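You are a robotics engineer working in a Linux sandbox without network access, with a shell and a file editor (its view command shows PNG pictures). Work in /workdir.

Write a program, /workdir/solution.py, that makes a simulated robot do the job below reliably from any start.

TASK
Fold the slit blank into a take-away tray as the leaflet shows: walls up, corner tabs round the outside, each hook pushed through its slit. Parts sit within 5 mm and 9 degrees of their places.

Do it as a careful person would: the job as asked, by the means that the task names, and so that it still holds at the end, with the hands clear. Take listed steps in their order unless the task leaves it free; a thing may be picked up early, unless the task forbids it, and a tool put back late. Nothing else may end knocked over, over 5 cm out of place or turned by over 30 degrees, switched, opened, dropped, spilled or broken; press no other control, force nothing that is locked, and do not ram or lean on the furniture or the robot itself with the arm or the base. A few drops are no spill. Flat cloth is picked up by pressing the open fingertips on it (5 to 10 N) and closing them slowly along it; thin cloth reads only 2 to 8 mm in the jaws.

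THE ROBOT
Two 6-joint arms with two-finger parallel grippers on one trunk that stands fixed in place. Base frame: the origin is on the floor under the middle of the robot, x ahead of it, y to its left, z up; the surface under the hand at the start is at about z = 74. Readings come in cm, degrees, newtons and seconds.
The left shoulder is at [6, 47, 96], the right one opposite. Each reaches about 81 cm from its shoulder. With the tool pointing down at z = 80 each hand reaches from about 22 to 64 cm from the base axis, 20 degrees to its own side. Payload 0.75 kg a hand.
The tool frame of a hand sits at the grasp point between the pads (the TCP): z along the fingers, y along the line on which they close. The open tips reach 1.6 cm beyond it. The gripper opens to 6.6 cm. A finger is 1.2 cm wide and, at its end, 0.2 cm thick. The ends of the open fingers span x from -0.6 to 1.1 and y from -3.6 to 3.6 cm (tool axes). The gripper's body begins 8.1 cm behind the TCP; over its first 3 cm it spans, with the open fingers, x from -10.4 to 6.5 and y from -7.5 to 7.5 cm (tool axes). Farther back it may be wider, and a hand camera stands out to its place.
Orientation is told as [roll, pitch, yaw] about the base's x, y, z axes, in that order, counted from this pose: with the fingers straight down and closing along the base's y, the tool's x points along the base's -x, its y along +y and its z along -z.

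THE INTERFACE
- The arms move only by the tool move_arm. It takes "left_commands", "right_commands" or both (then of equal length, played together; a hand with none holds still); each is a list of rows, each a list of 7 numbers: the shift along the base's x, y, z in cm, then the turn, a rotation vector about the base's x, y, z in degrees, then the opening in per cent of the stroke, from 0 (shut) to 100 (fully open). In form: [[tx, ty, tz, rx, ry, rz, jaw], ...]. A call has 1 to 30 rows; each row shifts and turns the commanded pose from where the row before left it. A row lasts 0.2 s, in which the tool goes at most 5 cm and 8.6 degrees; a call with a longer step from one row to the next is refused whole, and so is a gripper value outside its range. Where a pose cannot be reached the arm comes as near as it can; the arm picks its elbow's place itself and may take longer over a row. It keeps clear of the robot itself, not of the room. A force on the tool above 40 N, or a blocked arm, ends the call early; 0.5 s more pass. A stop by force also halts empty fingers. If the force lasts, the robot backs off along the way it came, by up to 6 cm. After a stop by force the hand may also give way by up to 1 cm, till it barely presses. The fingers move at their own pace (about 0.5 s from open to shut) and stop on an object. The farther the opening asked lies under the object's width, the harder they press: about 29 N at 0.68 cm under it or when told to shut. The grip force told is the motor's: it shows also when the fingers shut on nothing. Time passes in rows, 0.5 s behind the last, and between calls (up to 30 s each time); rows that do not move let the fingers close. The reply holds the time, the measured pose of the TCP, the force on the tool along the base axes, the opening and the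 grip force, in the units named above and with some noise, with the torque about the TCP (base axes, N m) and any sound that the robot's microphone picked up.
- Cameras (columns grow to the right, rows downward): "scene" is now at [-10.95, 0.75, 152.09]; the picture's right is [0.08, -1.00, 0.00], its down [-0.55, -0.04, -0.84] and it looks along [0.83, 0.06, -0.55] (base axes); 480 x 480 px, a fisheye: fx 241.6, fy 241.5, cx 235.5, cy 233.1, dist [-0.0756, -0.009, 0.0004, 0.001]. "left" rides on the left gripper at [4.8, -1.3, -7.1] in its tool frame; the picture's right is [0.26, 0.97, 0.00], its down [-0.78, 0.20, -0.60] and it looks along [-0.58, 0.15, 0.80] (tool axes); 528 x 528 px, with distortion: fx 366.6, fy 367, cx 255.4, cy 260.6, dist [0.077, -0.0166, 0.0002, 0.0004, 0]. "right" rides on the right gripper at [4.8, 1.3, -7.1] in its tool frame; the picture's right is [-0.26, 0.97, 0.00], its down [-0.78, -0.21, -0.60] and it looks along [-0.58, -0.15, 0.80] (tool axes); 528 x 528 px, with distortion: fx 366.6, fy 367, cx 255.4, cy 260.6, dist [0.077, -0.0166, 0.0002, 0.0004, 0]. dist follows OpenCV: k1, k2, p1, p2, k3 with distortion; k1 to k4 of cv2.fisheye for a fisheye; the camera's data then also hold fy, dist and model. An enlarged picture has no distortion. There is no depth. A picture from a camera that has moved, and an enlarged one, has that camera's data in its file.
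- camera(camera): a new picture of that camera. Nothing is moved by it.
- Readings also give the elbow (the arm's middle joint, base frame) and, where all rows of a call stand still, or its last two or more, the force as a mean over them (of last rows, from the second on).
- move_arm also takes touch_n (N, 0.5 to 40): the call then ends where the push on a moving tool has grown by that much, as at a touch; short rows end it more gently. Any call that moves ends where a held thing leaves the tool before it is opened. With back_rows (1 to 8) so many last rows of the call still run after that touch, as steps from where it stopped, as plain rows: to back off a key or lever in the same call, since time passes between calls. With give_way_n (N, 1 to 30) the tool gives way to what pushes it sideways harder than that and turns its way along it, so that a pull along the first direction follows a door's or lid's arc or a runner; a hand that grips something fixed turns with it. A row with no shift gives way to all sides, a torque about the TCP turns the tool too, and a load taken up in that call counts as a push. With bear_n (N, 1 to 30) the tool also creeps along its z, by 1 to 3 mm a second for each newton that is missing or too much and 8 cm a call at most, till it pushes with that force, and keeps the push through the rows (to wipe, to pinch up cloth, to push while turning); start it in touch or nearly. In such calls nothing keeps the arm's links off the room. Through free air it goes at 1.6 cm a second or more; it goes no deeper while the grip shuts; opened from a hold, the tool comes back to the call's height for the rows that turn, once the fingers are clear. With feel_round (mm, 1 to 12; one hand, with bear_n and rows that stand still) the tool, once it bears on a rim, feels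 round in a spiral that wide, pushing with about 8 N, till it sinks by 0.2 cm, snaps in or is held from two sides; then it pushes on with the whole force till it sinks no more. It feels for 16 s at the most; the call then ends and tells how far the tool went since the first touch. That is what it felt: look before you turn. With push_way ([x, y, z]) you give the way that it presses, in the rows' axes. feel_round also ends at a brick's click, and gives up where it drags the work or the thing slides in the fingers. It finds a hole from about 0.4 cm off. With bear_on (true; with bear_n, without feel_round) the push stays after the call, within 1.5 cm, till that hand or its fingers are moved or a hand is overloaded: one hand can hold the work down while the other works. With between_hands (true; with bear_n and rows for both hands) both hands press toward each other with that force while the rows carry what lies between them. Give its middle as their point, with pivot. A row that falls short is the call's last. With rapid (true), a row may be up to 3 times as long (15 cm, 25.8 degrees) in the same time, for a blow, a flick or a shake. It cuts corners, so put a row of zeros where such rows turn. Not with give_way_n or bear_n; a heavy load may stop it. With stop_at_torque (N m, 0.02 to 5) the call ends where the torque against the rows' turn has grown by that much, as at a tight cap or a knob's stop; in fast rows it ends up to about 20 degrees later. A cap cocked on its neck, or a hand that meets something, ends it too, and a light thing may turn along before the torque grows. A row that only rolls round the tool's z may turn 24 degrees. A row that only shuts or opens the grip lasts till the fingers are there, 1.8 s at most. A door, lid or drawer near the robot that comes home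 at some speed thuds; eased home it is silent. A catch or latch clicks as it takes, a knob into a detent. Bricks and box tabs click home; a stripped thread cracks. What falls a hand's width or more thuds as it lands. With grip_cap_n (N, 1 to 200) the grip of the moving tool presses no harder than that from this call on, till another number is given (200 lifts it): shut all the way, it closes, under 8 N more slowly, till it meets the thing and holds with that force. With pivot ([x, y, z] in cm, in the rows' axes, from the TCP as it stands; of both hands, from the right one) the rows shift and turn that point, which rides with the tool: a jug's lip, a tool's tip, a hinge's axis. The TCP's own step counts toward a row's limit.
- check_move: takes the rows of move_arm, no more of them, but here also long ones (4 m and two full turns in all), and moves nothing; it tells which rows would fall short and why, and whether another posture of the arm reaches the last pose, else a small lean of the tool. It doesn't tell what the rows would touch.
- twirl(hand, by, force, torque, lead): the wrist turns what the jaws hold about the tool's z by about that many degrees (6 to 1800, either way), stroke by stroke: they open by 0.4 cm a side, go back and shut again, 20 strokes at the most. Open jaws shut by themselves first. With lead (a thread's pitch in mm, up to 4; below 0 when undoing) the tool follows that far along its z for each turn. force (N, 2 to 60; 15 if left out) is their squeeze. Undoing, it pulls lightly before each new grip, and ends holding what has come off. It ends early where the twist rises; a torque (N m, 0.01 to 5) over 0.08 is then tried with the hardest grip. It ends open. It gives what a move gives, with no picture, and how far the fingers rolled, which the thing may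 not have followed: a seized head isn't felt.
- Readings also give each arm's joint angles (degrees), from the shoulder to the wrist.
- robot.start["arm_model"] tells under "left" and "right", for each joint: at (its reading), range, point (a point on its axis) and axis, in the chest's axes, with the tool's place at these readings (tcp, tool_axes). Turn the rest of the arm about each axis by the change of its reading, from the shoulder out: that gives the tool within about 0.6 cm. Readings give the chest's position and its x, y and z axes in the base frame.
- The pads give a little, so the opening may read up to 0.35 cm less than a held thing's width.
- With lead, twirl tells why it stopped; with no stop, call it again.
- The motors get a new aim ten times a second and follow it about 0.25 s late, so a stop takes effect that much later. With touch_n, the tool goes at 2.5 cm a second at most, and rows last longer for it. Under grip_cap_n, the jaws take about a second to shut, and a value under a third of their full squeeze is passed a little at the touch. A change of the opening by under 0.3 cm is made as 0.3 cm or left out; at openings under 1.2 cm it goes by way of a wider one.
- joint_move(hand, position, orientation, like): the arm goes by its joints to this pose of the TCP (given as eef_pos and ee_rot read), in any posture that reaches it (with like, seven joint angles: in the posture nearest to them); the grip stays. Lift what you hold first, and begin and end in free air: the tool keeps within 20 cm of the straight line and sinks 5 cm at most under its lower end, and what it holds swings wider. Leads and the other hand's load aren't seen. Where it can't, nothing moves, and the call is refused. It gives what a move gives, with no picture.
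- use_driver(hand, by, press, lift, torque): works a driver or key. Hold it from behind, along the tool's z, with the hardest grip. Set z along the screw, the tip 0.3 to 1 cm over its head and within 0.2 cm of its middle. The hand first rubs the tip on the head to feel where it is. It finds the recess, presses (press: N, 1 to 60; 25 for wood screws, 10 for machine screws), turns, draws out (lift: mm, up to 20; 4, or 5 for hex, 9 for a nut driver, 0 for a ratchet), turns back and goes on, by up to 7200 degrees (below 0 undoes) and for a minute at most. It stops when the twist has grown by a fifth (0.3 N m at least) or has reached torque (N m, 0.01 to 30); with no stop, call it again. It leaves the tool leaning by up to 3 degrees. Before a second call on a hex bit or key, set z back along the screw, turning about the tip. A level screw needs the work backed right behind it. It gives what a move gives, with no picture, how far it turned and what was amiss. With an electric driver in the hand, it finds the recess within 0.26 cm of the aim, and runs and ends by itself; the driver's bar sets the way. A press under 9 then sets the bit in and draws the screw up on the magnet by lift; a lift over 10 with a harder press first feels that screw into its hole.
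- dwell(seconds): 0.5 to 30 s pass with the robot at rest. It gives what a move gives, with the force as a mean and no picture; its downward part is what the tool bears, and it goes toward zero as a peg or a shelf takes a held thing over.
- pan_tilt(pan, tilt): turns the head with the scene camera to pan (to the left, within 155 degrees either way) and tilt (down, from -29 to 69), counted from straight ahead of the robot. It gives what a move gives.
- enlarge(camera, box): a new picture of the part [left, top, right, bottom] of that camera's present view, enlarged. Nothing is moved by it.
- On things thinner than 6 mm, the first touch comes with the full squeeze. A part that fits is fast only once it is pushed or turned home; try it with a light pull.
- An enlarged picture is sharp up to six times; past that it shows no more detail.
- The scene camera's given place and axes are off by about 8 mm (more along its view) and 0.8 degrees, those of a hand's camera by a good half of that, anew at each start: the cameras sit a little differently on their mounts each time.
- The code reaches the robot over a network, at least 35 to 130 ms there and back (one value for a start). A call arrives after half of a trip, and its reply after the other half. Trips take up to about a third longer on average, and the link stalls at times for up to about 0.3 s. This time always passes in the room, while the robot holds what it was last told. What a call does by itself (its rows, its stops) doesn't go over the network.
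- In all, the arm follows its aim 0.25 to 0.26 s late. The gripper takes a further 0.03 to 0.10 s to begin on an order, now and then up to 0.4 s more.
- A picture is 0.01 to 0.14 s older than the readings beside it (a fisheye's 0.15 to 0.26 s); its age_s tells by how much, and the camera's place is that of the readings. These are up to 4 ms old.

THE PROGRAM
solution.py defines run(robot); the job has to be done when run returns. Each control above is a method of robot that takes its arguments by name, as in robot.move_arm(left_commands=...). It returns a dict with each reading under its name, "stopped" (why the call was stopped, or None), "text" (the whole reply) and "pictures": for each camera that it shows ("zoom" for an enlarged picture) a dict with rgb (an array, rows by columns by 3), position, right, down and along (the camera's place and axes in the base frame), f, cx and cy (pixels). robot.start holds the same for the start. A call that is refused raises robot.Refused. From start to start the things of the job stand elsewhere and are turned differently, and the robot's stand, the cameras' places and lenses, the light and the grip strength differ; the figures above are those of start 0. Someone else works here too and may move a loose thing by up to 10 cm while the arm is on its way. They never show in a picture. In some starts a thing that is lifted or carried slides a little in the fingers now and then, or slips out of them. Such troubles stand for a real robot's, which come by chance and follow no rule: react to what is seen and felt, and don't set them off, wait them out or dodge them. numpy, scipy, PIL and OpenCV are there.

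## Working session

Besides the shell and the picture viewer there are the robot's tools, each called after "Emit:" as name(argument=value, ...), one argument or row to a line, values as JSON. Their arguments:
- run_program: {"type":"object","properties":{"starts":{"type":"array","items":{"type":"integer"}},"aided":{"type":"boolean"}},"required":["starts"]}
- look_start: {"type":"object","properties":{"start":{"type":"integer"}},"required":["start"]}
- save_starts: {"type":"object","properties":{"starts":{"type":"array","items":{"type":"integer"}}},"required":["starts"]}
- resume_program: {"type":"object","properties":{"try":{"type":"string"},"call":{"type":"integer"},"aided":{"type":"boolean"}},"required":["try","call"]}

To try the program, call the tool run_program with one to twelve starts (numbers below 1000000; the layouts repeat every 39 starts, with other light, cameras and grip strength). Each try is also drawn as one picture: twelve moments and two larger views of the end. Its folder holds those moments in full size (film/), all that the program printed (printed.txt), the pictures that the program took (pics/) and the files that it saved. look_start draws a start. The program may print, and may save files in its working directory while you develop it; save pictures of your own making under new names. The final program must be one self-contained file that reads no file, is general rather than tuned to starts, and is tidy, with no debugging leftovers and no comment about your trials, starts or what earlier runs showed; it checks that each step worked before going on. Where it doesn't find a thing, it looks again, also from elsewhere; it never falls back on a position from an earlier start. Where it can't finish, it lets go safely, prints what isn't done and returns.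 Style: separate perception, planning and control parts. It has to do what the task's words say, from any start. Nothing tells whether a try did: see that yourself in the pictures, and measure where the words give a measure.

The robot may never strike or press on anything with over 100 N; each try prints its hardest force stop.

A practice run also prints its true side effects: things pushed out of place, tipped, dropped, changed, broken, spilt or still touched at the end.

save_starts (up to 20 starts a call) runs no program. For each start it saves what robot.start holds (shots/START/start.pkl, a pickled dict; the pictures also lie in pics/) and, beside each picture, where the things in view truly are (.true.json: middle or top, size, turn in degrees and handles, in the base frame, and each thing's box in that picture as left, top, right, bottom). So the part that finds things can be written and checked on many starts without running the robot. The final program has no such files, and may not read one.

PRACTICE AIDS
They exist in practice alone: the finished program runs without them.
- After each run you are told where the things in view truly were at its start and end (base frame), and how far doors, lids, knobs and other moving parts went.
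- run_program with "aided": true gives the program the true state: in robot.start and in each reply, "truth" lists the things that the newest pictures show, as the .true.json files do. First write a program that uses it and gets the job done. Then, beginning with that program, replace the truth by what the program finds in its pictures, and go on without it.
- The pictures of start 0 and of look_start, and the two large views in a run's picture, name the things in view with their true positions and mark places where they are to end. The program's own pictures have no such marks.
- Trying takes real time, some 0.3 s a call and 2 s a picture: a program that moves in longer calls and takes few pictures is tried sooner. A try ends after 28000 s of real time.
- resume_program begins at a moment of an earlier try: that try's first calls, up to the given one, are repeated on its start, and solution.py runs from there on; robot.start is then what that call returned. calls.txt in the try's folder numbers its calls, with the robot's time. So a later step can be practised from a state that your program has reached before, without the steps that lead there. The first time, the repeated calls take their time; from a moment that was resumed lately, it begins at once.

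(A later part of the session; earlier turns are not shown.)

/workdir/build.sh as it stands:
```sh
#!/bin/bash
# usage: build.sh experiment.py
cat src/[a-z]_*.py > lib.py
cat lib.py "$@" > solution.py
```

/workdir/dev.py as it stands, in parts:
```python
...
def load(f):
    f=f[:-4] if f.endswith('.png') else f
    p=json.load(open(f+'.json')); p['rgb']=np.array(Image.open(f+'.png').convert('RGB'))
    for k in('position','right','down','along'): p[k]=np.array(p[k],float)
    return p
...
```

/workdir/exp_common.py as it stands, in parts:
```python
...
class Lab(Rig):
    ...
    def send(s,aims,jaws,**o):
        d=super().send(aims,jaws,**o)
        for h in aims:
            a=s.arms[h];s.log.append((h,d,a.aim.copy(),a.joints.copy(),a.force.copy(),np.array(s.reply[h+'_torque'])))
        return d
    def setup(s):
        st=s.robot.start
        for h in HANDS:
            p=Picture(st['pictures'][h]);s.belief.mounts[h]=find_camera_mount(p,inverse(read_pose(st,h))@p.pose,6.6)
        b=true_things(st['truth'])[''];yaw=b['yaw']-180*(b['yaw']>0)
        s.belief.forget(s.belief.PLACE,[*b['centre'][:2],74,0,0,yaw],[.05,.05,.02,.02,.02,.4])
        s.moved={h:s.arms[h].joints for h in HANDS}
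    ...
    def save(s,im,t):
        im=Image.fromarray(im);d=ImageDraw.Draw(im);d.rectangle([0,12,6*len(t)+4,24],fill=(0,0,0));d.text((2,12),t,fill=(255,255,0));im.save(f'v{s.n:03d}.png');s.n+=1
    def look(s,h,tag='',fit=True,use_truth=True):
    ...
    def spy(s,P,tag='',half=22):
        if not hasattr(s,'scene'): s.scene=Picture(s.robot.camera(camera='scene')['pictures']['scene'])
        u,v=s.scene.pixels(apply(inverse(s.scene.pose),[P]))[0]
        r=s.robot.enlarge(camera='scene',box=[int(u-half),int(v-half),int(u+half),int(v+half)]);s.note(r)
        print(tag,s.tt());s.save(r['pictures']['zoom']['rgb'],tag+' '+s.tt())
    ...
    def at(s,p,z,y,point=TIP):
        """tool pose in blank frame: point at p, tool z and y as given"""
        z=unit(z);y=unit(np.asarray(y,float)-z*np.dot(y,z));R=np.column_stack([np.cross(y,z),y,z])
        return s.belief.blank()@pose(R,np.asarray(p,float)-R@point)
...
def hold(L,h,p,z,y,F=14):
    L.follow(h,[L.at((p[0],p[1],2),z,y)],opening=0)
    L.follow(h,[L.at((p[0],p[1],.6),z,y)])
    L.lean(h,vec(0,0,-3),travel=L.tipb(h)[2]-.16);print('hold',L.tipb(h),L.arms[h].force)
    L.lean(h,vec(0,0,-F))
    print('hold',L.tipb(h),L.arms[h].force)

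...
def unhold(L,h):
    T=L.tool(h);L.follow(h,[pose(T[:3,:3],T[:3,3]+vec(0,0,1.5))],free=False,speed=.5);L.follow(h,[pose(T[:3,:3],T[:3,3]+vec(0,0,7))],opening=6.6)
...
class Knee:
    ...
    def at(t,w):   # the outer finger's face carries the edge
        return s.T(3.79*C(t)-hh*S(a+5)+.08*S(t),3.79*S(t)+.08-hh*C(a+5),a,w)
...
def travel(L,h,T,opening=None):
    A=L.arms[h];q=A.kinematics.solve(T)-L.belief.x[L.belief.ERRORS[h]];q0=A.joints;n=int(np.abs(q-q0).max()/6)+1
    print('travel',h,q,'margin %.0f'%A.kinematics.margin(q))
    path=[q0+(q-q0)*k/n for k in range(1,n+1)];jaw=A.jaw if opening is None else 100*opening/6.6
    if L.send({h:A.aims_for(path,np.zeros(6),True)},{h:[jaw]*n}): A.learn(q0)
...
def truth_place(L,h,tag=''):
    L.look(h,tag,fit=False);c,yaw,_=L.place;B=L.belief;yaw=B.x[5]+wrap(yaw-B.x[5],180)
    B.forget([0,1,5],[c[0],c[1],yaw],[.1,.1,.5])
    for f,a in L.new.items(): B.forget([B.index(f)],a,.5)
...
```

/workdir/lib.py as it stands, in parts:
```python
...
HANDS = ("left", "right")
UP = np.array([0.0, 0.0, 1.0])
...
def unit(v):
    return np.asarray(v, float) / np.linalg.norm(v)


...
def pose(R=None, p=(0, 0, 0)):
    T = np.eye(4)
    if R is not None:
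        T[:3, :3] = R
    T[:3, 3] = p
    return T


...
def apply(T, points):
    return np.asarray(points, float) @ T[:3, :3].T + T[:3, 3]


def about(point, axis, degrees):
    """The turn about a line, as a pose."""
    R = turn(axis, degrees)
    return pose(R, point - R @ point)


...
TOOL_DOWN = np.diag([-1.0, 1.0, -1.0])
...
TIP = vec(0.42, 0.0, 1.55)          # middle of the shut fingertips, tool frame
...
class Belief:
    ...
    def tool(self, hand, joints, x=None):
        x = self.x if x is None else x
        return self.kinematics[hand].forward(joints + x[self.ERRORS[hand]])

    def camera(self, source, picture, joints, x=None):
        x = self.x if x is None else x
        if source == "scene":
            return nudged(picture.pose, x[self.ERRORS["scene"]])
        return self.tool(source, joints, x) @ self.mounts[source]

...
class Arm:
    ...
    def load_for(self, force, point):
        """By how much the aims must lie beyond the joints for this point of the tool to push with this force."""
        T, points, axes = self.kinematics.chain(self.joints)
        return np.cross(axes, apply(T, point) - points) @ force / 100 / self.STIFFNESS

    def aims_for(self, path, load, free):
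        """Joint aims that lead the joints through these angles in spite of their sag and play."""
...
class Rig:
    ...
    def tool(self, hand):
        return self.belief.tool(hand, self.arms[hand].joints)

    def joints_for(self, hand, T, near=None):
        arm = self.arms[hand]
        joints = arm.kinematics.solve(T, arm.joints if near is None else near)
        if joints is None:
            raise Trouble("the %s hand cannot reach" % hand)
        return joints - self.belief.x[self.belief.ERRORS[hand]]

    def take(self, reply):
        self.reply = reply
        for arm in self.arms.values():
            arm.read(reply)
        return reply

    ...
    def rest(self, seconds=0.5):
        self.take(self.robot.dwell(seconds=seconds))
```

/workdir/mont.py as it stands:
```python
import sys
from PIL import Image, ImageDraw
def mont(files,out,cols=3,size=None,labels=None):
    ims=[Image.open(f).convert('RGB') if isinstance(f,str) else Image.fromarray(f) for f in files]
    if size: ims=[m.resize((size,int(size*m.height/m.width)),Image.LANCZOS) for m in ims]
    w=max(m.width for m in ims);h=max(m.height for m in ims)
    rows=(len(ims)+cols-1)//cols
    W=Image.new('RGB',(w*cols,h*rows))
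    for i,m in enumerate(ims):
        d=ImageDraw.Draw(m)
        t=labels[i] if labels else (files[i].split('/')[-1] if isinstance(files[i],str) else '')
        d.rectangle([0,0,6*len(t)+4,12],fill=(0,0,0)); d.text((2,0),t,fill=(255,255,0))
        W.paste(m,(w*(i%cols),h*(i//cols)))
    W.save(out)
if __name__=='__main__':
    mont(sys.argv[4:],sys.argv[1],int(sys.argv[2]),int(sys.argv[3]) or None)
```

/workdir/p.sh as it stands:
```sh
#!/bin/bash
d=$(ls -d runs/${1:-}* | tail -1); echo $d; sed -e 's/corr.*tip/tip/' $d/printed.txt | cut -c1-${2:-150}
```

View /workdir/layouts.png

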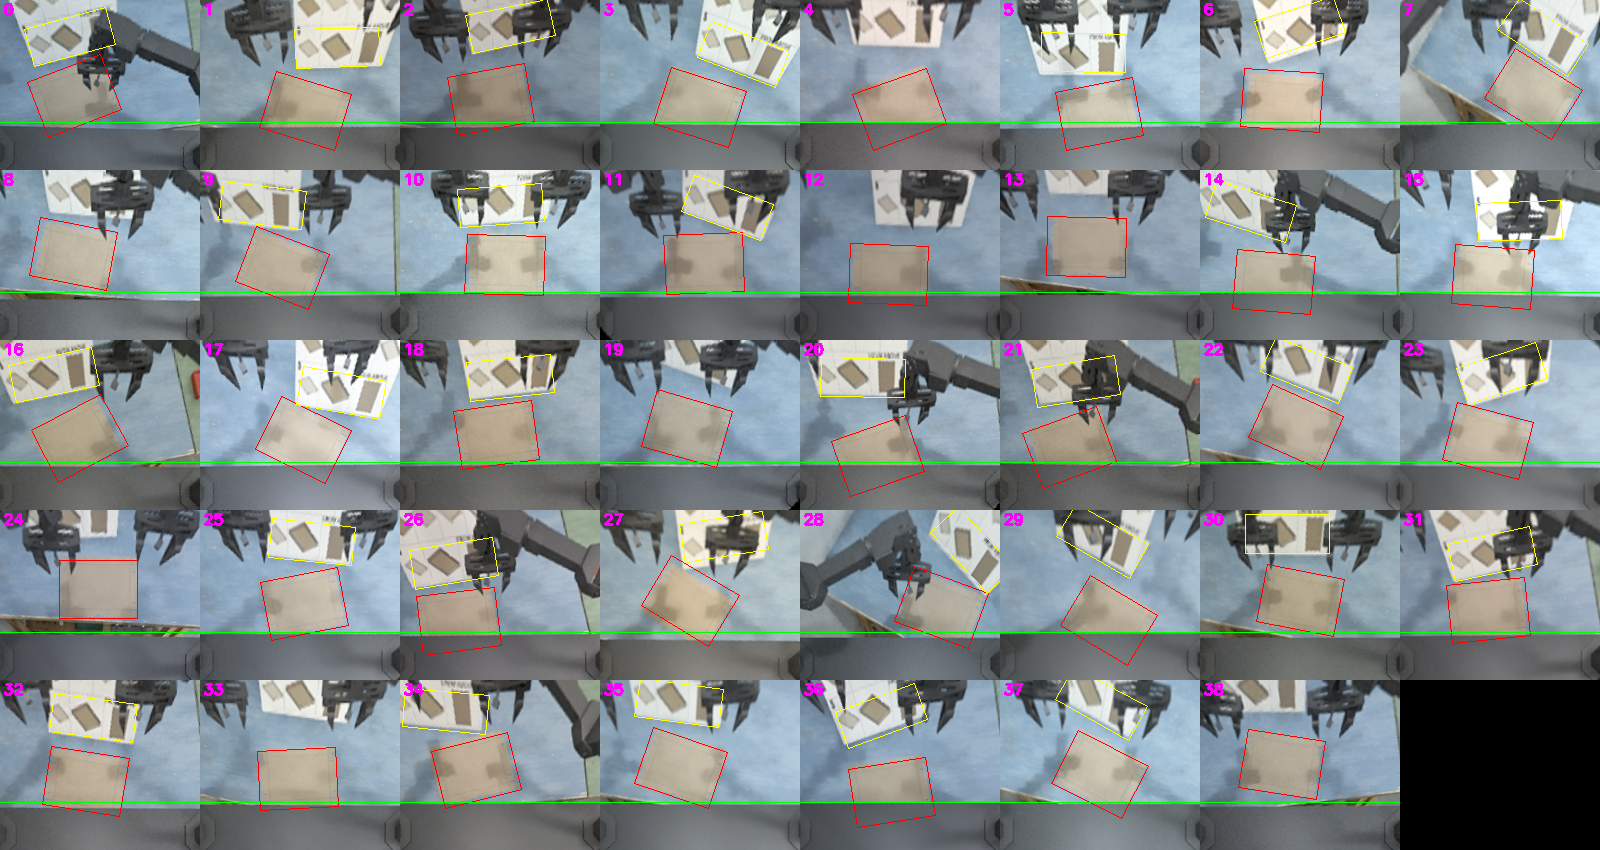

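```bash
cd /workdir && ls runs/044_start2 runs/044_start2/film runs/055_start2/film; cat shape.py | head -30; ./p.sh 044 | tail -40
```

```text
runs/044_start2:
calls.txt
ck103.pkl
ck64.pkl
ck76.pkl
ck84.pkl
ck94.pkl
film.png
printed.txt
solution.py
v000.png
v001.png
v002.png
v003.png
v004.png
v005.png
v006.png
v007.png
v008.png
v009.png
v010.png
v011.png
v012.png
v013.png

runs/055_start2/film:
00_339s.png
01_339s.png
02_359s.png
03_359s.png
04_359s.png
05_381s.png
06_381s.png
07_402s.png
08_402s.png
09_402s.png
10_415s.png
11_415s.png
from dev import *
from lib0 import project
names='ue ve ch s0 s1 sv0 sv1 vs t0 t1 sh0 sh1 ush hr0 hr1 ht0 ht1 uht'.split()
g0=dict(ue=18.85,ve=10.8,ch=.4,s0=16,s1=18.1,sv0=7.3,sv1=8.0,vs=14.7,t0=11.15,t1=14.65,sh0=11.35,sh1=14.45,ush=18.1,hr0=12.1,hr1=13.7,ht0=12.5,ht1=13.3,uht=19.65)
def segs(g):
    G=type('o',(),g); out=[]
    # material on the left of a->b for quadrant (+,+)
    chains=[[(G.ue,0),(G.ue,G.ve-G.ch),(G.ue-G.ch,G.ve),(15.3,G.ve)],
      [(15.31,G.t0),(G.ush,G.sh0),(18.51,G.hr0),(G.uht,G.ht0),(G.uht,G.ht1),(18.51,G.hr1),(G.ush,G.sh1),(15.31,G.t1)],
      [(15.2,G.vs),(1.6,G.vs)],
      [(G.s0,G.sv0),(G.s0,G.sv1),(G.s1,G.sv1),(G.s1,G.sv0),(G.s0,G.sv0)]]
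    for su in(1,-1):
        for sv in(1,-1):
            for c in chains:
                for a,b in zip(c,c[1:]):
                    a=np.array(a)*[su,sv];b=np.array(b)*[su,sv]
                    out.append((a,b) if su*sv>0 else (b,a))
    return out
N=[max(3,int(np.linalg.norm(b-a)/0.15)) for a,b in segs(g0)]
def pts(g):
    P=[];Nn=[]
    for (a,b),n in zip(segs(g),N):
        t=np.linspace(.2 if n<8 else .08,.8 if n<8 else .92,n)[:,None];d=(b-a)/np.linalg.norm(b-a)
        P.append(a+t*(b-a));Nn.append(np.tile([d[1],-d[0]],(n,1)))
    P=np.vstack(P);Nn=np.vstack(Nn)
    return np.c_[P,np.zeros(len(P))],np.c_[Nn,np.zeros(len(P))]
def brown(rgb):
    f=rgb.astype(np.float32); return cv2.GaussianBlur((f[...,0]-f[...,2])/255,(0,0),.7)
def world(P,x,c,yaw):
    R=Rot.from_euler('z',yaw,degrees=True).as_matrix()
runs/044_start2
clamp left 100 0.86 tip [-17.13   0.17   6.1 ] E-=22 E+=1 H-+=2 T-+=23 S-=1 ([35.1, 4.1, 74.1], -80.0, 0)
    clamp from 22 1.6909604593310155 0.1499999999999999 3.462712174058427
    beside [ 4.37  0.21 -0.06] w 5.02 [1.96 0.77 8.7 ] 0.1
    closing [ 3.58  0.2  -0.05] w 3.55 [2.43 1.7  8.8 ] 2.3
closing E-=23 E+=1 T-+=23 H-+=2 S-=1 ([35.0, 4.4, 74.1], -80.0, 0)
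    closing [ 2.62  1.25 -0.08] w 1.66 [ 0.68  1.   -6.  ] 4.9
closing E-=44 E+=1 H-+=2 T-+=23 S-=1 ([35.1, 4.2, 74.2], -80.0, 0)
    closing [ 1.59  1.72 -0.09] w 0.97 [8.69 4.36 4.9 ] 5.6
closing E-=58 E+=1 H-+=2 S-=1 ([35.2, 3.9, 74.1], -80.0, 0)
    closing [-0.16  2.01 -0.1 ] w 0.11 [8.42 5.73 9.3 ] 25.9
closing E-=88 E+=1 S-=1 ([35.2, 4.0, 74.1], -80.0, 0)
clamped E-=89 E+=1 S-=1 ([35.2, 4.0, 74.1], -80.0, 0)
== checkpoint clamped 64
carried E-=88 E+=1 S-=1 ([35.4, 1.0, 74.1], -80.0, 0)
travel right [  45.51   28.06   93.77   -0.88   57.9  -139.91] margin 35
pin right 165 0.90 tip [16.35 -4.71  1.9 ] E-=88 E+=1 S-=1 ([35.4, 0.9, 74.1], -80.0, 0)
    land 0 [0.04 0.05 0.  ]
    pinned [1.06 0.03 0.06] w 0.00 [ 1.25 -2.66 19.3 ] 19.9
== checkpoint pinned 76
    to 48 [-4.3   0.75 24.42] w 0.22 [-22.53  -7.73   7.1 ] 26.0
book 48 E-=49 E+=45 T+-=49 S-=1 ([36.6, -4.2, 85.4], -81.0, 48)
    back [-14.67  -0.12   2.  ] w 0.11 [1.14 0.1  5.6 ] 25.6
booked E-=88 E+=23 H+-=2 T+-=25 S-=1 ([35.3, 0.7, 74.1], -79.0, 0)
== checkpoint booked 84
travel right [ 62.99  24.44 100.03   0.03  55.61 -33.65] margin 46
pin right 91 0.88 tip [  8.   -11.68   2.09] E-=88 S-=1 T+-=25 T--=31 E+=23 ([35.4, 0.6, 74.1], -80.0, 0)
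    land 0 [0.02 0.06 0.  ]
CUT None ["right hand out of reach, approached as far as the arm can: row 1 (row 1: the arm would meet the robot's body; short by 0.4 cm and 0.0 degre
    pinned [ 0.87  0.47 -0.29] w 0.00 [-2.01 -1.96  3.1 ] 20.2
== checkpoint pinned 94
    to 20 [-14.81  -1.04   5.69] w 0.11 [10.23  3.94 -5.8 ] 26.6
book 20 E-=88 S-=11 T+-=25 E+=23 ([34.7, 0.4, 77.9], -79.0, 18)
    to 46 [-14.95  -4.46   9.32] w 0.11 [0.3  1.57 0.2 ] 26.2
book 46 E-=88 S-=36 T+-=24 E+=22 ([32.2, 0.1, 82.0], -79.0, 43)
    back [-14.77   0.23   2.02] w 0.13 [-8.24 -4.73  3.9 ] 25.5
booked E-=88 S-=18 T+-=24 H--=1 T--=31 E+=22 S+=1 ([35.2, 0.4, 74.1], -80.0, 0)
== checkpoint booked 103ls: cannot access 'runs/044_start2/film': No such file or directory
```

```bash
cd /workdir && python3 -c "
from PIL import Image
im=Image.open('runs/044_start2/film.png');print(im.size)
im=Image.open('runs/055_start2/film/05_381s.png');print(im.size)"
```

```text
(1280, 1000)
(640, 400)
```

View /workdir/runs/044_start2/film.png

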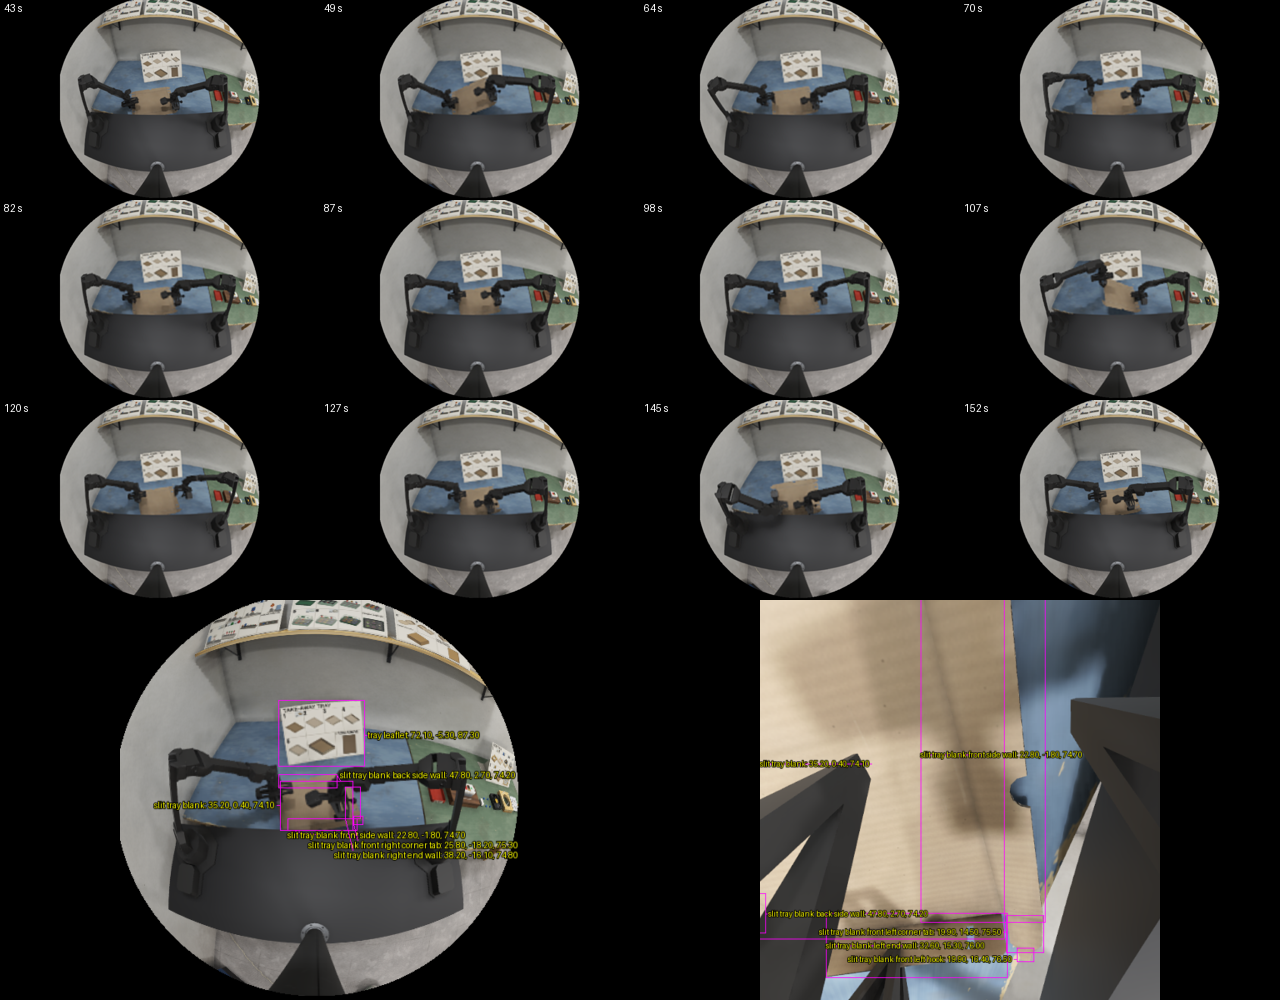

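```bash
cd /workdir && grep -l dragged runs/*/printed.txt; for f in $(grep -l dragged runs/*/printed.txt); do echo $f; grep -B3 -A3 dragged $f | sed -e 's/corr.*tip/tip/' | cut -c1-160; done; ./p.sh 041 | head -40; ./p.sh 042 | head -20
```

```text
runs/041_start2
travel right [ 57.59  23.19 102.58   0.52  53.1  -39.97] margin 47
 right 184 0.90 tip [16.6  -9.89  2.29]  ([35.2, 4.2, 74.1], -80.0, 0)
 right 125 0.74 tip [16.99 -9.49  1.14]  ([35.2, 4.2, 74.1], -80.0, 0)
    land 1 [-0.02 -0.03  0.  ]
    down [17.05 -9.43 -0.24] w 3.08 [ 1.96 -2.17  5.4 ] 0.2
    shut [17.08 -9.53 -0.25] w 2.81 [ 2.59 -3.8   6.  ] 4.8
== checkpoint pinched 25
pin left 194 0.95 tip [-16.14  -4.57   2.33]  ([35.1, 4.2, 74.1], -80.0, 0)
    land 0 [-0.03 -0.18  0.  ]
    pinned [ 0.58  0.61 -0.15] w 0.00 [ 0.06 -0.21 24.3 ] 19.7
== checkpoint pinned 34
    to 8 [16.72 -9.54  4.15] w 2.81 [ 0.1  -0.02 -8.4 ] 5.2
book 8 E-=8 E+=-1 S-=1 ([35.1, 4.3, 76.2], -80.0, 8)
    to 16 [15.8  -9.56  8.6 ] w 2.81 [-1.91  0.13 -8.5 ] 5.2
book 16 E-=15 E+=-1 S-=1 ([35.0, 4.7, 78.3], -80.0, 16)
    to 28 [13.4  -9.61 14.71] w 2.81 [ 8.52 -7.58 -2.1 ] 4.9
book 28 E-=26 S-=1 ([34.8, 5.8, 81.1], -80.0, 27)
    to 42 [ 9.01 -9.6  21.19] w 2.81 [11.23 -7.75 -4.9 ] 5.5
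book 42 E-=39 S-=1 ([34.5, 7.8, 84.2], -80.0, 41)
    back [17.21 -9.41  0.24] w 2.81 [-2.    1.36  3.2 ] 5.9
after book left 171 0.83 tip [-15.43  -4.59   7.67] E-=8 E+=1 T-+=21 S-=1 ([35.0, 4.3, 74.1], -80.0, 0)
== checkpoint booked 51
runs/042_start2
    to 25 [14.01 -9.57 13.39] w 2.81 [ 0.73 -1.65 -6.6 ] 5.1
book 25 E-=24 E+=-1 S-=1 ([34.9, 5.5, 80.5], -80.0, 25)
    to 46 [ 7.47 -9.59 22.82] w 2.81 [13.59 -8.77 -4.4 ] 5.4
book 46 E-=43 S-=1 ([34.4, 8.6, 84.9], -80.0, 45)
    back [17.15 -9.4   0.25] w 2.81 [-2.3   1.92  3.1 ] 5.1
after book left 294 0.89 tip [-16.91   9.36   3.88] H-+=2 T-+=23 E-=22 E+=1 S-=1 ([35.1, 4.1, 74.1], -80.0, 0)
== checkpoint booked 49
fork left 116 0.70 tip [-16.87   0.14   6.95] E-=22 E+=1 H-+=2 T-+=23 S-=1 ([35.1, 4.1, 74.1], -80.0, 0)
    beside [4.19 0.31 0.04] w 4.97 [5.1  4.79 3.6 ] 0.1
    caught [2.96 0.31 0.  ] w 1.76 [-2.58 -1.98  3.9 ] 0.0
caught E-=19 H-+=2 E+=1 T-+=23 S-=1 ([35.3, 3.4, 74.1], -80.0, 0)
CUT stopped in row 4 (left hand): the held thing left the tool; the commanded pose is now the measured one []
    forked [ 2.12  1.82 -0.07] w 0.76 [ 0.1   0.59 -1.6 ] 2.0
forked E-=28 T+-=1 E+=1 S-=1 ([35.3, 3.2, 74.4], -80.0, 1)
    forked [ 0.83  2.97 -0.4 ] w 0.22 [ 1.33  1.19 -7.3 ] 25.9
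forked E-=52 T+-=1 E+=1 S-=1 ([35.6, 2.9, 74.3], -80.0, 1)
== checkpoint forked 60
```

```bash
cd /workdir && ./p.sh 051 140; ./p.sh 052 140; ./p.sh 054 140; for r in 041 052 054; do sed -n '/^def run/,$p' runs/${r}_start2/solution.py; done
```

```text
runs/051_start2
free E+=90 S-=17 H+-=1 T+-=24 E-=95 S+=1 ([41.0, 0.1, 74.1], -88.0, 0)
hold [ 9.85 -5.89  0.38] [-1.4 -2.1 10.2]
hold [ 9.85 -5.87  0.36] [-3.5 -4.4 28.3]
before shove left 137 0.70 tip [ -6.13 -12.8    3.84] S-=17 E+=90 T+-=24 H+-=1 E-=95 S+=1 ([41.0, 0.1, 74.1], -88.0, 0)
    beside [ 3.73  0.13 -0.02] w 6.57 [ 1.8  -6.16  3.2 ] 0.1
    to 18 [3.33 0.16 0.16] w 6.61 [ 5.67 -7.09  3.1 ] 1.1
at 18 S-=17 E+=90 T+-=24 H+-=1 E-=95 S+=1 ([41.1, 0.1, 74.1], -88.0, 0)
    to 35 [2.98 0.63 0.28] w 6.61 [ 3.2  -0.01 -9.9 ] 0.9
at 35 S-=26 E+=90 T+-=24 H+-=1 E-=95 S+=1 ([41.1, 0.1, 74.1], -88.0, 0)
    to 60 [2.29 1.43 0.22] w 6.61 [  3.27   1.89 -13.7 ] 0.5
at 60 S-=41 E+=90 T+-=24 H+-=1 E-=95 T++=25 S+=1 ([41.2, 0.0, 74.1], -88.0, 0)
    to 75 [1.53 1.82 0.15] w 6.61 [  5.29  -0.48 -11.6 ] 0.8
at 75 S-=50 E+=90 T+-=24 H+-=1 E-=95 T++=25 S+=1 ([41.5, -0.1, 74.1], -89.0, 0)
released E+=90 T+-=24 S-=25 H+-=1 E-=95 T++=25 S+=1 ([41.5, -0.1, 74.1], -89.0, 0)
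free S-=25 E+=90 T+-=24 H+-=1 E-=95 T++=25 S+=1 ([41.3, -0.4, 74.1], -89.0, 0)
== checkpoint shoved 197
clamp left 178 0.86 tip [ -3.58 -13.13   6.  ] S-=25 E+=90 T+-=24 H+-=1 E-=95 S+=1 ([41.3, -0.4, 74.1], -89.0, 0)
    clamp from 25 [1.64 0.14 0.   3.38]
    beside [4.1  0.2  0.09] w 4.77 [-1.36  3.12  3.4 ] 0.1
    closing [3.33 0.18 0.1 ] w 3.26 [-0.28  1.2   5.6 ] 4.3
closing S-=26 E+=90 T+-=24 E-=95 S+=1 ([41.3, -0.4, 74.1], -89.0, 0)
CUT stopped in row 3 (left hand): the held thing left the tool; the commanded pose is now the measured one []
    closing [2.67 1.26 0.15] w 1.64 [ 2.13 -4.73  0.  ] 3.8
closing S-=41 E+=90 T+-=24 E-=95 S+=1 ([41.4, -0.4, 74.2], -89.0, 0)
    closing [1.65 2.33 0.68] w 1.06 [ 3.62 -5.95  2.4 ] 7.3
closing S-=50 T+-=24 E+=90 E-=95 S+=1 ([42.0, -0.7, 74.4], -88.0, 2)
    closing [0.01 2.33 0.72] w 0.32 [ 5.67 -9.58  3.9 ] 25.7
closing S-=77 T+-=24 E+=90 E-=95 S+=1 ([42.1, -0.9, 74.1], -89.0, 0)
clamped S-=77 T+-=24 E+=90 E-=95 S+=1 ([42.1, -0.9, 74.1], -89.0, 0)
== checkpoint clamped 212
travel right [ 42.5   18.42 111.21   0.4   50.03 112.1 ] margin 52
far right 33 1.00 tip [19.98 -8.57  6.18] S-=84 H+-=1 T+-=24 E+=90 E-=95 S+=1 ([42.0, -0.9, 74.1], -89.0, 0)
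near right 50 1.00 tip [19.24 -9.19  3.87] H+-=1 S-=85 T+-=24 E+=90 E-=95 S+=1 ([42.0, -0.9, 74.1], -89.0, 0)
down right 34 1.00 tip [18.83 -8.93  1.74] H+-=1 T+-=24 S-=85 E+=90 E-=95 S+=1 ([42.0, -0.9, 74.1], -89.0, 0)
    at [0.9  0.03 1.94] w 3.49 [ 0.59 -0.39 -6.7 ] 0.0
    pinched [0.93 0.05 1.96] w 0.13 [-0.38  0.62 -1.8 ] 26.2
pinched T+-=24 S-=87 E+=90 E-=95 S+=1 ([42.0, -0.9, 74.1], -89.0, 0)
    twisted [0.6  0.78 1.89] w 0.11 [ 2.01 -6.34  5.5 ] 25.7
twisted H+-=50 T+-=24 S-=88 E+=90 E-=95 S+=1 ([41.9, -0.9, 74.1], -89.0, 0)
    twisted [-0.21  0.99  1.93] w 0.13 [ 1.54 -3.8   3.1 ] 25.3
twisted H+-=97 T+-=27 S-=87 E+=90 E-=95 H++=1 T++=25 S+=1 ([41.8, -1.0, 74.1], -90.0, 0)
after twist right 34 1.00 tip [19.54 -9.23  4.5 ] H+-=53 S-=88 T+-=25 E+=90 E-=95 S+=1 ([41.8, -1.0, 74.1], -90.0, 0)
== checkpoint twisted 240
ready right 29 0.97 tip [20.13 -8.9   1.7 ] H+-=53 S-=87 T+-=25 E+=90 E-=95 S+=1 ([41.8, -1.0, 74.1], -90.0, 0)
    start [ 1.73 -0.08  1.83] w 0.94 [-2.22  7.01 -5.7 ] 0.0
    a 1.1 [1.12 0.   1.81] w 0.94 [ 3.16 -8.04  2.8 ] 0.1
a 1.1 H+-=58 T+-=25 S-=87 E+=90 E-=95 S+=1 ([41.8, -1.0, 74.1], -90.0, 0)
    a 0.7 [ 0.84 -0.02  1.8 ] w 0.95 [ 3.07 -7.99  1.9 ] 0.2
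a 0.7 H+-=77 T+-=22 S-=87 E+=90 E-=95 S+=1 ([41.8, -1.0, 74.1], -90.0, 0)
    a 0.3 [ 0.53 -0.04  1.81] w 0.95 [ 4.14 -5.84  3.4 ] 0.2
a 0.3 H+-=95 T+-=20 S-=87 E+=90 E-=95 S+=1 ([41.8, -1.0, 74.1], -90.0, 0)
    a -0.1 [0.47 0.09 1.78] w 0.95 [ 6.69 -7.44  4.3 ] 0.2
a -0.1 H+-=93 T+-=22 S-=87 E+=90 E-=95 S+=1 ([41.8, -0.9, 74.1], -90.0, 0)
    a -0.5 [0.47 0.18 1.81] w 0.95 [ 9.11 -6.85  3.9 ] 0.5
a -0.5 H+-=90 T+-=25 S-=87 E+=90 E-=95 S+=1 ([41.8, -1.0, 74.1], -90.0, 0)
    squeezed [0.47 0.18 1.8 ] w 0.88 [10.05 -6.98  5.3 ] 26.4
squeezed H+-=90 T+-=25 S-=87 E+=90 E-=95 S+=1 ([41.8, -1.0, 74.1], -90.0, 0)
squeezed H+-=89 T+-=25 S-=88 E+=90 E-=95 S+=1 ([41.8, -1.0, 74.1], -90.0, 0)
after squeeze right 50 1.00 tip [19.21 -8.87  4.46] S-=87 H+-=55 T+-=8 E+=90 E-=95 S+=1 ([41.9, -1.0, 74.1], -90.0, 0)
== checkpoint hooked 267
runs/052_start2
ready right 46 0.94 tip [19.78 -9.67  1.59] H+-=53 T+-=25 S-=87 E+=90 S+=1 ([41.8, -1.0, 74.1], -90.0, 0)
    start [ 0.96 -0.66  1.67] w 1.40 [-2.19  7.1  -4.8 ] 0.0
    to 90 [ 0.26 -0.35  1.68] w 1.42 [ 4.51 -6.23  1.3 ] 0.4
to 90 H+-=104 T+-=26 S-=87 E+=90 S+=1 ([41.8, -1.0, 74.1], -90.0, 0)
    to 122 [ 0.01 -0.29  1.66] w 1.40 [ 3.31 -7.09  2.3 ] 0.1
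to 122 H+-=131 T+-=24 S-=87 E+=90 S+=1 ([41.8, -1.0, 74.1], -90.0, 0)
    squeezed [-0.02  0.05  1.69] w 0.20 [ 2.67 -5.22  3.  ] 16.1
squeezed H+-=172 T+-=29 S-=88 E+=90 S+=1 ([41.7, -1.0, 74.1], -90.0, 0)
after squeeze right 33 0.94 tip [19.52 -8.8   2.97] H+-=94 S-=88 T+-=25 E+=90 S+=1 ([41.7, -1.0, 74.1], -90.0, 0)
== checkpoint hooked 260
runs/054_start2
tilted H+-=94 S-=88 T+-=25 E+=90 S+=1 ([42.1, -1.4, 74.8], -89.0, 2)
travel right [ 50.46  22.2  109.06  -0.11  48.2  -97.14] margin 48
over right 61 0.66 tip [15.27 -9.98  5.98] S-=89 T+-=25 H+-=94 E+=90 S+=1 ([41.7, -1.5, 74.4], -91.0, 1)
ready right 32 0.74 tip [ 14.92 -10.     2.28] T+-=25 H+-=94 S-=89 E+=90 S+=1 ([41.7, -1.5, 74.4], -91.0, 1)
    to 65 [-1.48  1.84  2.11] w 5.00 [ 8.01 -6.11  3.  ] 0.4
to 65 T+-=49 H+-=94 S-=89 E+=90 S+=1 ([42.0, -1.2, 74.4], -90.0, 1)
    to 75 [-1.76  1.85  2.07] w 5.00 [ 6.05 -3.79  1.3 ] 0.6
to 75 T+-=59 H+-=94 S-=89 E+=90 S+=1 ([42.0, -1.2, 74.4], -90.0, 1)
    to 82 [-1.98  1.92  2.16] w 5.00 [ 0.42  1.59 -5.6 ] 0.4
to 82 T+-=70 H+-=94 S-=89 E+=90 S+=1 ([42.0, -1.2, 74.4], -90.0, 1)
    to 90 [-2.    1.97  2.14] w 4.99 [ 4.18 -1.36  2.9 ] 0.2
to 90 T+-=77 H+-=94 S-=89 E+=90 S+=1 ([41.9, -1.3, 74.4], -90.0, 1)
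SOUND 19 heard: click
SOUND 279 heard: click
    pinched [-0.14  1.72  2.26] w 0.34 [-7.7   7.11  0.4 ] 26.0
pinched T+-=90 H+-=94 S-=89 E+=90 S+=1 ([41.8, -1.5, 74.4], -91.0, 1)
released T+-=90 S-=89 H+-=94 E+=90 S+=1 ([41.8, -1.5, 74.4], -91.0, 1)
== checkpoint tucked 284
free T+-=90 H+-=94 S-=89 E+=90 S+=1 ([41.8, -1.5, 74.1], -91.0, 0)
== checkpoint free 288
def run(robot):
    L=Lab.resume(robot,'030',8);unhold(L,'right')
    travel(L,'right',L.at((15,-9,8),-UP,(0,-1,0)))
    pinch(L,'right',17.07,-10.8,-8.02,-1,4);L.check('pinched')
    if L.arms['right'].opening<2.5: return
    pin(L,'left',('end',-1),5,1);L.check('pinned')
    ok=book(L,'right',('end',-1),(8,16,28,42),follow=.3,other='left',least=2.2,back=1)
    L.grip('right',3.2,grip_cap_n=200);unhold(L,'right');unhold(L,'left');resync(L,'left','after book');L.check('booked')
    if L.belief.angle(('end',-1))>10:
        fork(L,'left',('end',-1),0,1,a=25);L.check('forked')
def run(robot):
    L=Lab.resume(robot,'051',240)
    curl(L,'right',(1,-1));L.check('hooked')
def run(robot):
    L=Lab.resume(robot,'052',260)
    L.follow('right',[pose(None,(0,0,3))@L.tool('right')])
    tiltwall(L,'left',('side',-1),4);truth_place(L,'right','tilted')
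    tuck(L,'right',(1,-1));L.check('tucked')
    unclamp(L,'left');L.look('right','free',fit=False);L.check('free')
```

```bash
cd /workdir && python3 mont.py m0.png 6 264 $(for n in 1 4 7 13 17 20 24 28 33 35 36 38; do echo shots/$n/pics/000_left.png; done) runs/051_start2/v01[3-9].png runs/052_start2/v000.png runs/054_start2/v00[1268].png; python3 - <<'E'
import json
print({tuple(t['foot_top_z']) for n in range(39) for t in json.load(open(f'/workdir/shots/{n}/pics/000_scene.true.json'))['things'] if 'foot_top_z' in t})
import pickle
for n in range(0,39):
    s=pickle.load(open(f'/workdir/shots/{n}/start.pkl','rb'));print(n,[round(x) for x in s['left_eef_pos']],[round(x) for x in s['left_ee_rot']],[round(x) for x in s['right_eef_pos']],[round(x) for x in s['right_ee_rot']],s['head pan, tilt'],s['chest position'][2],[round(x) for x in s['pictures']['scene']['position']]) if n%3==0 or n in(7,28) else 0
E
```

```text
{(74.0, 74.2), (74.0, 100.5)}
0 [41, 44, 99] [0, 1, 0] [29, 0, 94] [-1, 0, 0] [4.4, 33.2] 95.99 [-11, 1, 152]
3 [33, 13, 105] [1, 0, 0] [37, -20, 101] [-1, 1, 0] [30.0, 53.3] 96.02 [-14, 4, 149]
6 [33, 25, 102] [0, 1, 0] [34, -8, 101] [-1, 0, 0] [22.4, 68.8] 95.98 [-15, 2, 147]
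7 [29, 1, 105] [1, 1, 0] [35, -34, 101] [0, 1, 0] [10.0, 63.7] 95.99 [-14, 1, 148]
9 [39, 31, 97] [0, 1, 0] [34, -8, 97] [-1, 1, 0] [21.2, 68.8] 96.0 [-15, 2, 147]
12 [47, 35, 101] [0, 1, 0] [28, -7, 106] [-1, 0, 0] [4.6, 49.4] 96.0 [-12, 1, 150]
15 [31, 18, 107] [1, 1, 0] [28, -7, 95] [-1, 0, 0] [-23.7, 68.8] 96.01 [-15, -2, 147]
18 [39, 22, 98] [0, 1, 0] [33, -12, 104] [-1, 0, 0] [-10.2, 47.7] 96.0 [-12, -2, 150]
21 [41, 43, 105] [0, 1, 0] [29, 3, 94] [-1, 0, 0] [4.8, 53.2] 96.01 [-13, 1, 149]
24 [32, 14, 100] [1, 1, 0] [32, -14, 104] [-1, 0, 0] [14.6, 40.8] 95.99 [-12, 2, 151]
27 [32, 15, 105] [1, 1, 0] [34, -10, 99] [-1, 1, 0] [-7.4, 68.8] 96.0 [-15, -1, 147]
28 [28, -4, 94] [1, 0, 0] [36, -46, 107] [0, 1, 0] [-39.9, 52.2] 96.02 [-14, -5, 149]
30 [39, 15, 95] [1, 1, 0] [33, -12, 100] [-1, 0, 0] [21.2, 53.5] 95.99 [-13, 3, 149]
33 [40, 23, 98] [1, 1, 0] [32, -14, 105] [-1, 1, 0] [-1.0, 36.6] 96.01 [-11, 0, 152]
36 [40, 20, 100] [0, 1, 0] [27, -9, 105] [-1, 1, 0] [-10.3, 68.8] 96.0 [-15, -1, 147]
```

View /workdir/m0.png

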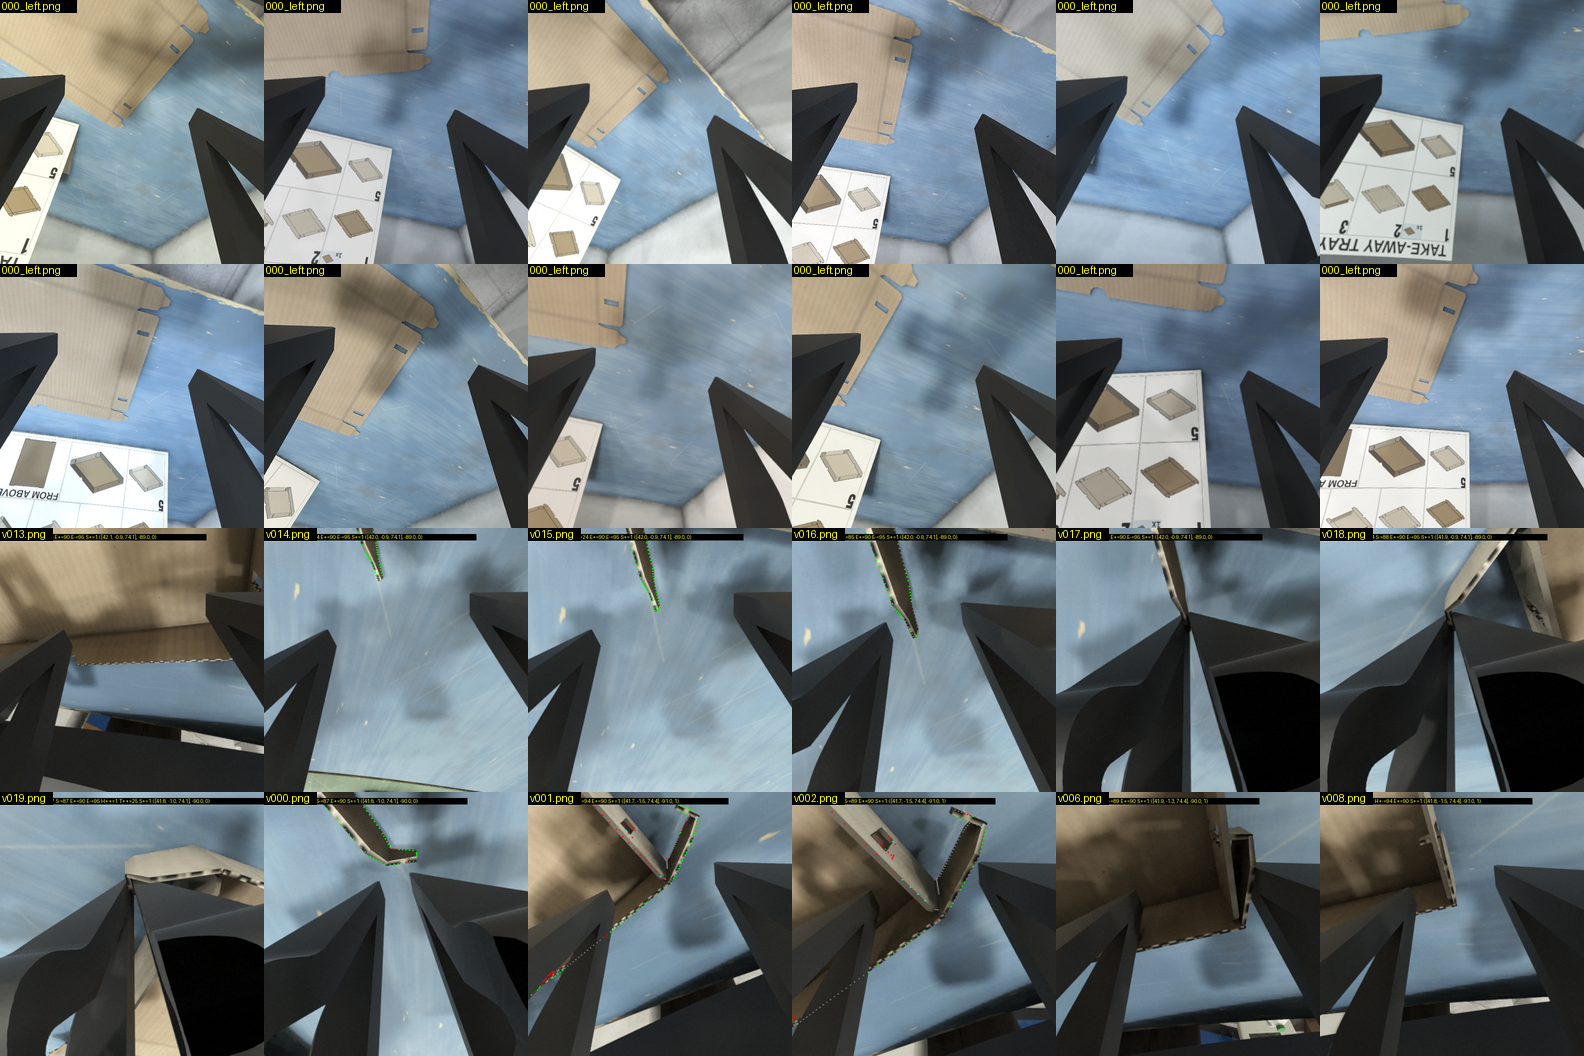

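```bash
cd /workdir && cat > e20.py <<'E'
def drag(L,hands,shift,yaw,F):
    B=L.belief;c=B.x[:3].copy();T0={h:L.tool(h) for h in hands};n=12;aims={}
    for h in hands:
        A=L.arms[h];A.goal=A.joints.copy();tip=apply(T0[h],TIP);q=None;path=[]
        for k in range(1,n+1):
            D=pose(None,np.r_[shift,0]*k/n)@about(c,UP,yaw*k/n);q=L.joints_for(h,D@T0[h],q);path.append(q)
        way=unit(apply(D,tip)-tip)
        aims[h]=A.aims_for(path[:2],A.load_for(way*.4*F-F*UP,TIP),False)+A.aims_for(path[2:],A.load_for(way*.4*F-F*UP,TIP),False)
        print('   want',h,apply(D,tip)-tip)
    L.send(aims,{h:[0]*n for h in hands})
    for h in hands: print('   got',h,apply(L.tool(h),TIP)-apply(T0[h],TIP),L.arms[h].force)
def run(robot):
    L=Lab(robot);L.setup()
    for h,u in (('left',-11),('right',11)):
        travel(L,h,L.at((u,0,8),-UP,(0,-np.sign(u),0)));L.rest();L.look(h)
    hold(L,'right',(11,0),-UP,(0,-1,0),F=6)
    drag(L,['right'],(0,-4),0,6);truth_place(L,'left','one')
    drag(L,['right'],(4,0),0,6);truth_place(L,'left','one')
    drag(L,['right'],(-4,0),0,6);truth_place(L,'left','one')
    hold(L,'left',(-11,0),-UP,(0,1,0),F=6)
    drag(L,HANDS,(0,0),-20,6);truth_place(L,'left','two')
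    drag(L,HANDS,(2,3),10,6);truth_place(L,'left','two')
    for h in HANDS: unhold(L,h)
    truth_place(L,'left','free')
    for h,y in (('left',34),('right',-34)): travel(L,h,pose(TOOL_DOWN,(32,y,95)))
    L.take(L.robot.pan_tilt(pan=0,tilt=52));L.rest()
    r=L.robot.camera(camera='scene');L.save(r['pictures']['scene']['rgb'],'')
    L.spy(L.belief.x[:3],half=68)
E
./build.sh exp_common.py e20.py
```

```text
(no output)
```

Emit:
run_program(
  starts=[2],
  aided=true,
)

```text
start 2: the program ran to its end; ended at 53 s after 36 calls; force stops 0; side effects: none; picture: runs/057_start2/film.png
truly, at the start (base frame, cm): slit tray blank middle [35.3, 4.4, 74.1], turned -80.0 degrees; slit tray blank right end wall middle [38.3, -12.2, 74.1], turned to 0.0 degrees (shut 90.0, open 0.0); slit tray blank front right corner tab middle [25.5, -14.4, 74.1], turned to 0.0 degrees (shut 90.0, open 0.0); slit tray blank left end wall middle [32.4, 21.1, 74.1], turned to 0.0 degrees (shut 90.0, open 0.0); slit tray blank front side wall middle [22.8, 2.2, 74.1], turned to 0.0 degrees (shut 90.0, open 0.0); slit tray blank back left corner tab middle [45.1, 23.3, 74.1], turned to 0.0 degrees (shut 90.0, open 0.0); slit tray blank back right corner tab middle [51.0, -9.9, 74.1], turned to 0.0 degrees (shut 90.0, open 0.0); slit tray blank back left hook middle [44.7, 25.4, 74.1], turned to 0.0 degrees (shut 90.0, open 0.0); slit tray blank back right hook middle [51.4, -12.0, 74.1], turned to 0.0 degrees (shut 90.0, open 0.0); slit tray blank back side wall middle [47.9, 6.7, 74.1], turned to 0.0 degrees (shut 90.0, open 0.0); tray leaflet middle [72.1, -5.3, 87.3], turned -78.0 degrees
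truly, at the end (base frame, cm): slit tray blank middle [39.2, 2.8, 74.1], turned -79.0 degrees; slit tray blank left end wall middle [36.0, 19.5, 74.1], turned to 0.1 degrees (shut 90.0, open 0.0); slit tray blank front right hook middle [30.2, -18.3, 74.1], turned to -0.0 degrees (shut 90.0, open 0.0); slit tray blank front left hook middle [22.9, 19.0, 74.1], turned to -0.0 degrees (shut 90.0, open 0.0); slit tray blank front right corner tab middle [29.8, -16.2, 74.1], turned to 0.0 degrees (shut 90.0, open 0.0); slit tray blank front left corner tab middle [23.3, 16.9, 74.1], turned to 0.0 degrees (shut 90.0, open 0.0); slit tray blank back left hook middle [48.2, 24.0, 74.1], turned to -0.0 degrees (shut 90.0, open 0.0); slit tray blank back left corner tab middle [48.7, 21.8, 74.1], turned to 0.0 degrees (shut 90.0, open 0.0); slit tray blank right end wall middle [42.5, -13.8, 74.1], turned to 0.2 degrees (shut 90.0, open 0.0); slit tray blank back right hook middle [55.5, -13.3, 74.1], turned to -0.0 degrees (shut 90.0, open 0.0); slit tray blank back right corner tab middle [55.1, -11.2, 74.1], turned to 0.1 degrees (shut 90.0, open 0.0); slit tray blank front side wall middle [26.7, 0.4, 74.1], turned to 0.1 degrees (shut 90.0, open 0.0); slit tray blank back side wall middle [51.8, 5.3, 74.1], turned to 0.1 degrees (shut 90.0, open 0.0)
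truly, parts that move: slit tray blank right end wall turns from 90 (shut) to 0 (open) degrees: 0 at the start, 0 to 0.2 on the way, 0.2 at the end; slit tray blank front right corner tab turns from 90 (shut) to 0 (open) degrees: 0 at the start, 0 to 0 on the way, 0 at the end; slit tray blank left end wall turns from 90 (shut) to 0 (open) degrees: 0 at the start, 0 to 0.1 on the way, 0.1 at the end; slit tray blank front side wall turns from 90 (shut) to 0 (open) degrees: 0 at the start, 0 to 0.1 on the way, 0.1 at the end; slit tray blank back left corner tab turns from 90 (shut) to 0 (open) degrees: 0 at the start, 0 to 0.1 on the way, 0 at the end; slit tray blank back right corner tab turns from 90 (shut) to 0 (open) degrees: 0 at the start, 0 to 0.1 on the way, 0.1 at the end; slit tray blank back left hook turns from 90 (shut) to 0 (open) degrees: 0 at the start, 0 to 0 on the way, -0 at the end; slit tray blank back right hook turns from 90 (shut) to 0 (open) degrees: 0 at the start, 0 to 0 on the way, -0 at the end
travel left [ 49.52  24.3  100.97  -0.    54.73 -30.48] margin 46
 left 236 0.97 corr [ 0.02 -0.23 -0.12 -2.07  0.33  0.65] tip [-10.75  -0.06   7.86]  ([35.3, 4.4, 74.1], -80.0, 0)
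travel right [ 52.77  39.82  73.02   0.    67.15 -47.24] margin 30
 right 291 0.96 corr [-0.06 -0.11 -0.01 -0.32 -0.2   3.94] tip [11.07  0.71  8.91]  ([35.3, 4.4, 74.1], -80.0, 0)
hold [11.02 -0.06  0.26] [ 2.3  2.9 11.5]
hold [11.03 -0.06  0.26] [-3.2 -4.9 13.5]
   want right [ 0. -4.  0.]
   got right [ 0.01 -4.1   0.01] [5.8 9.1 2. ]
one  ([35.5, 1.0, 74.1], -80.0, 0)
   want right [4. 0. 0.]
   got right [ 3.76  0.14 -0.01] [-9.8 -7.4 11.1]
one  ([38.8, 1.1, 74.1], -78.0, 0)
   want right [-4.  0.  0.]
   got right [-4.34  0.04 -0.01] [8.4 8.1 1.7]
one  ([35.3, 1.3, 74.1], -81.0, 0)
hold [-11.12   0.97   0.64] [-6.8 16.5 18.6]
hold [-11.37   1.09   0.33] [-7.5 12.8 14. ]
   want left [ 3.94 -0.45  0.  ]
   want right [-4.33  0.22  0.  ]
   got left [ 3.39 -0.6  -0.13] [-13.1  11.8  16.7]
   got right [-3.81 -0.38  0.02] [7.9 3.2 2.3]
two  ([37.2, 0.0, 74.1], -88.0, 0)
   want left [-0.11  2.95  0.  ]
   want right [4.06 2.45 0.  ]
   got left [-0.06  2.89 -0.02] [  8.4 -10.1   4.5]
   got right [ 3.96  2.32 -0.02] [-10.1  -9.7  11.9]
two  ([39.2, 2.8, 74.1], -79.0, 0)
free  ([39.2, 2.8, 74.1], -79.0, 0)
travel left [ 27.15  -8.43 120.59  -2.    69.17  27.76] margin 57
travel right [ 26.5   -8.56 121.09   0.26  67.33  30.35] margin 57
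  ([39.2, 2.8, 74.1], -79.0, 0)
```

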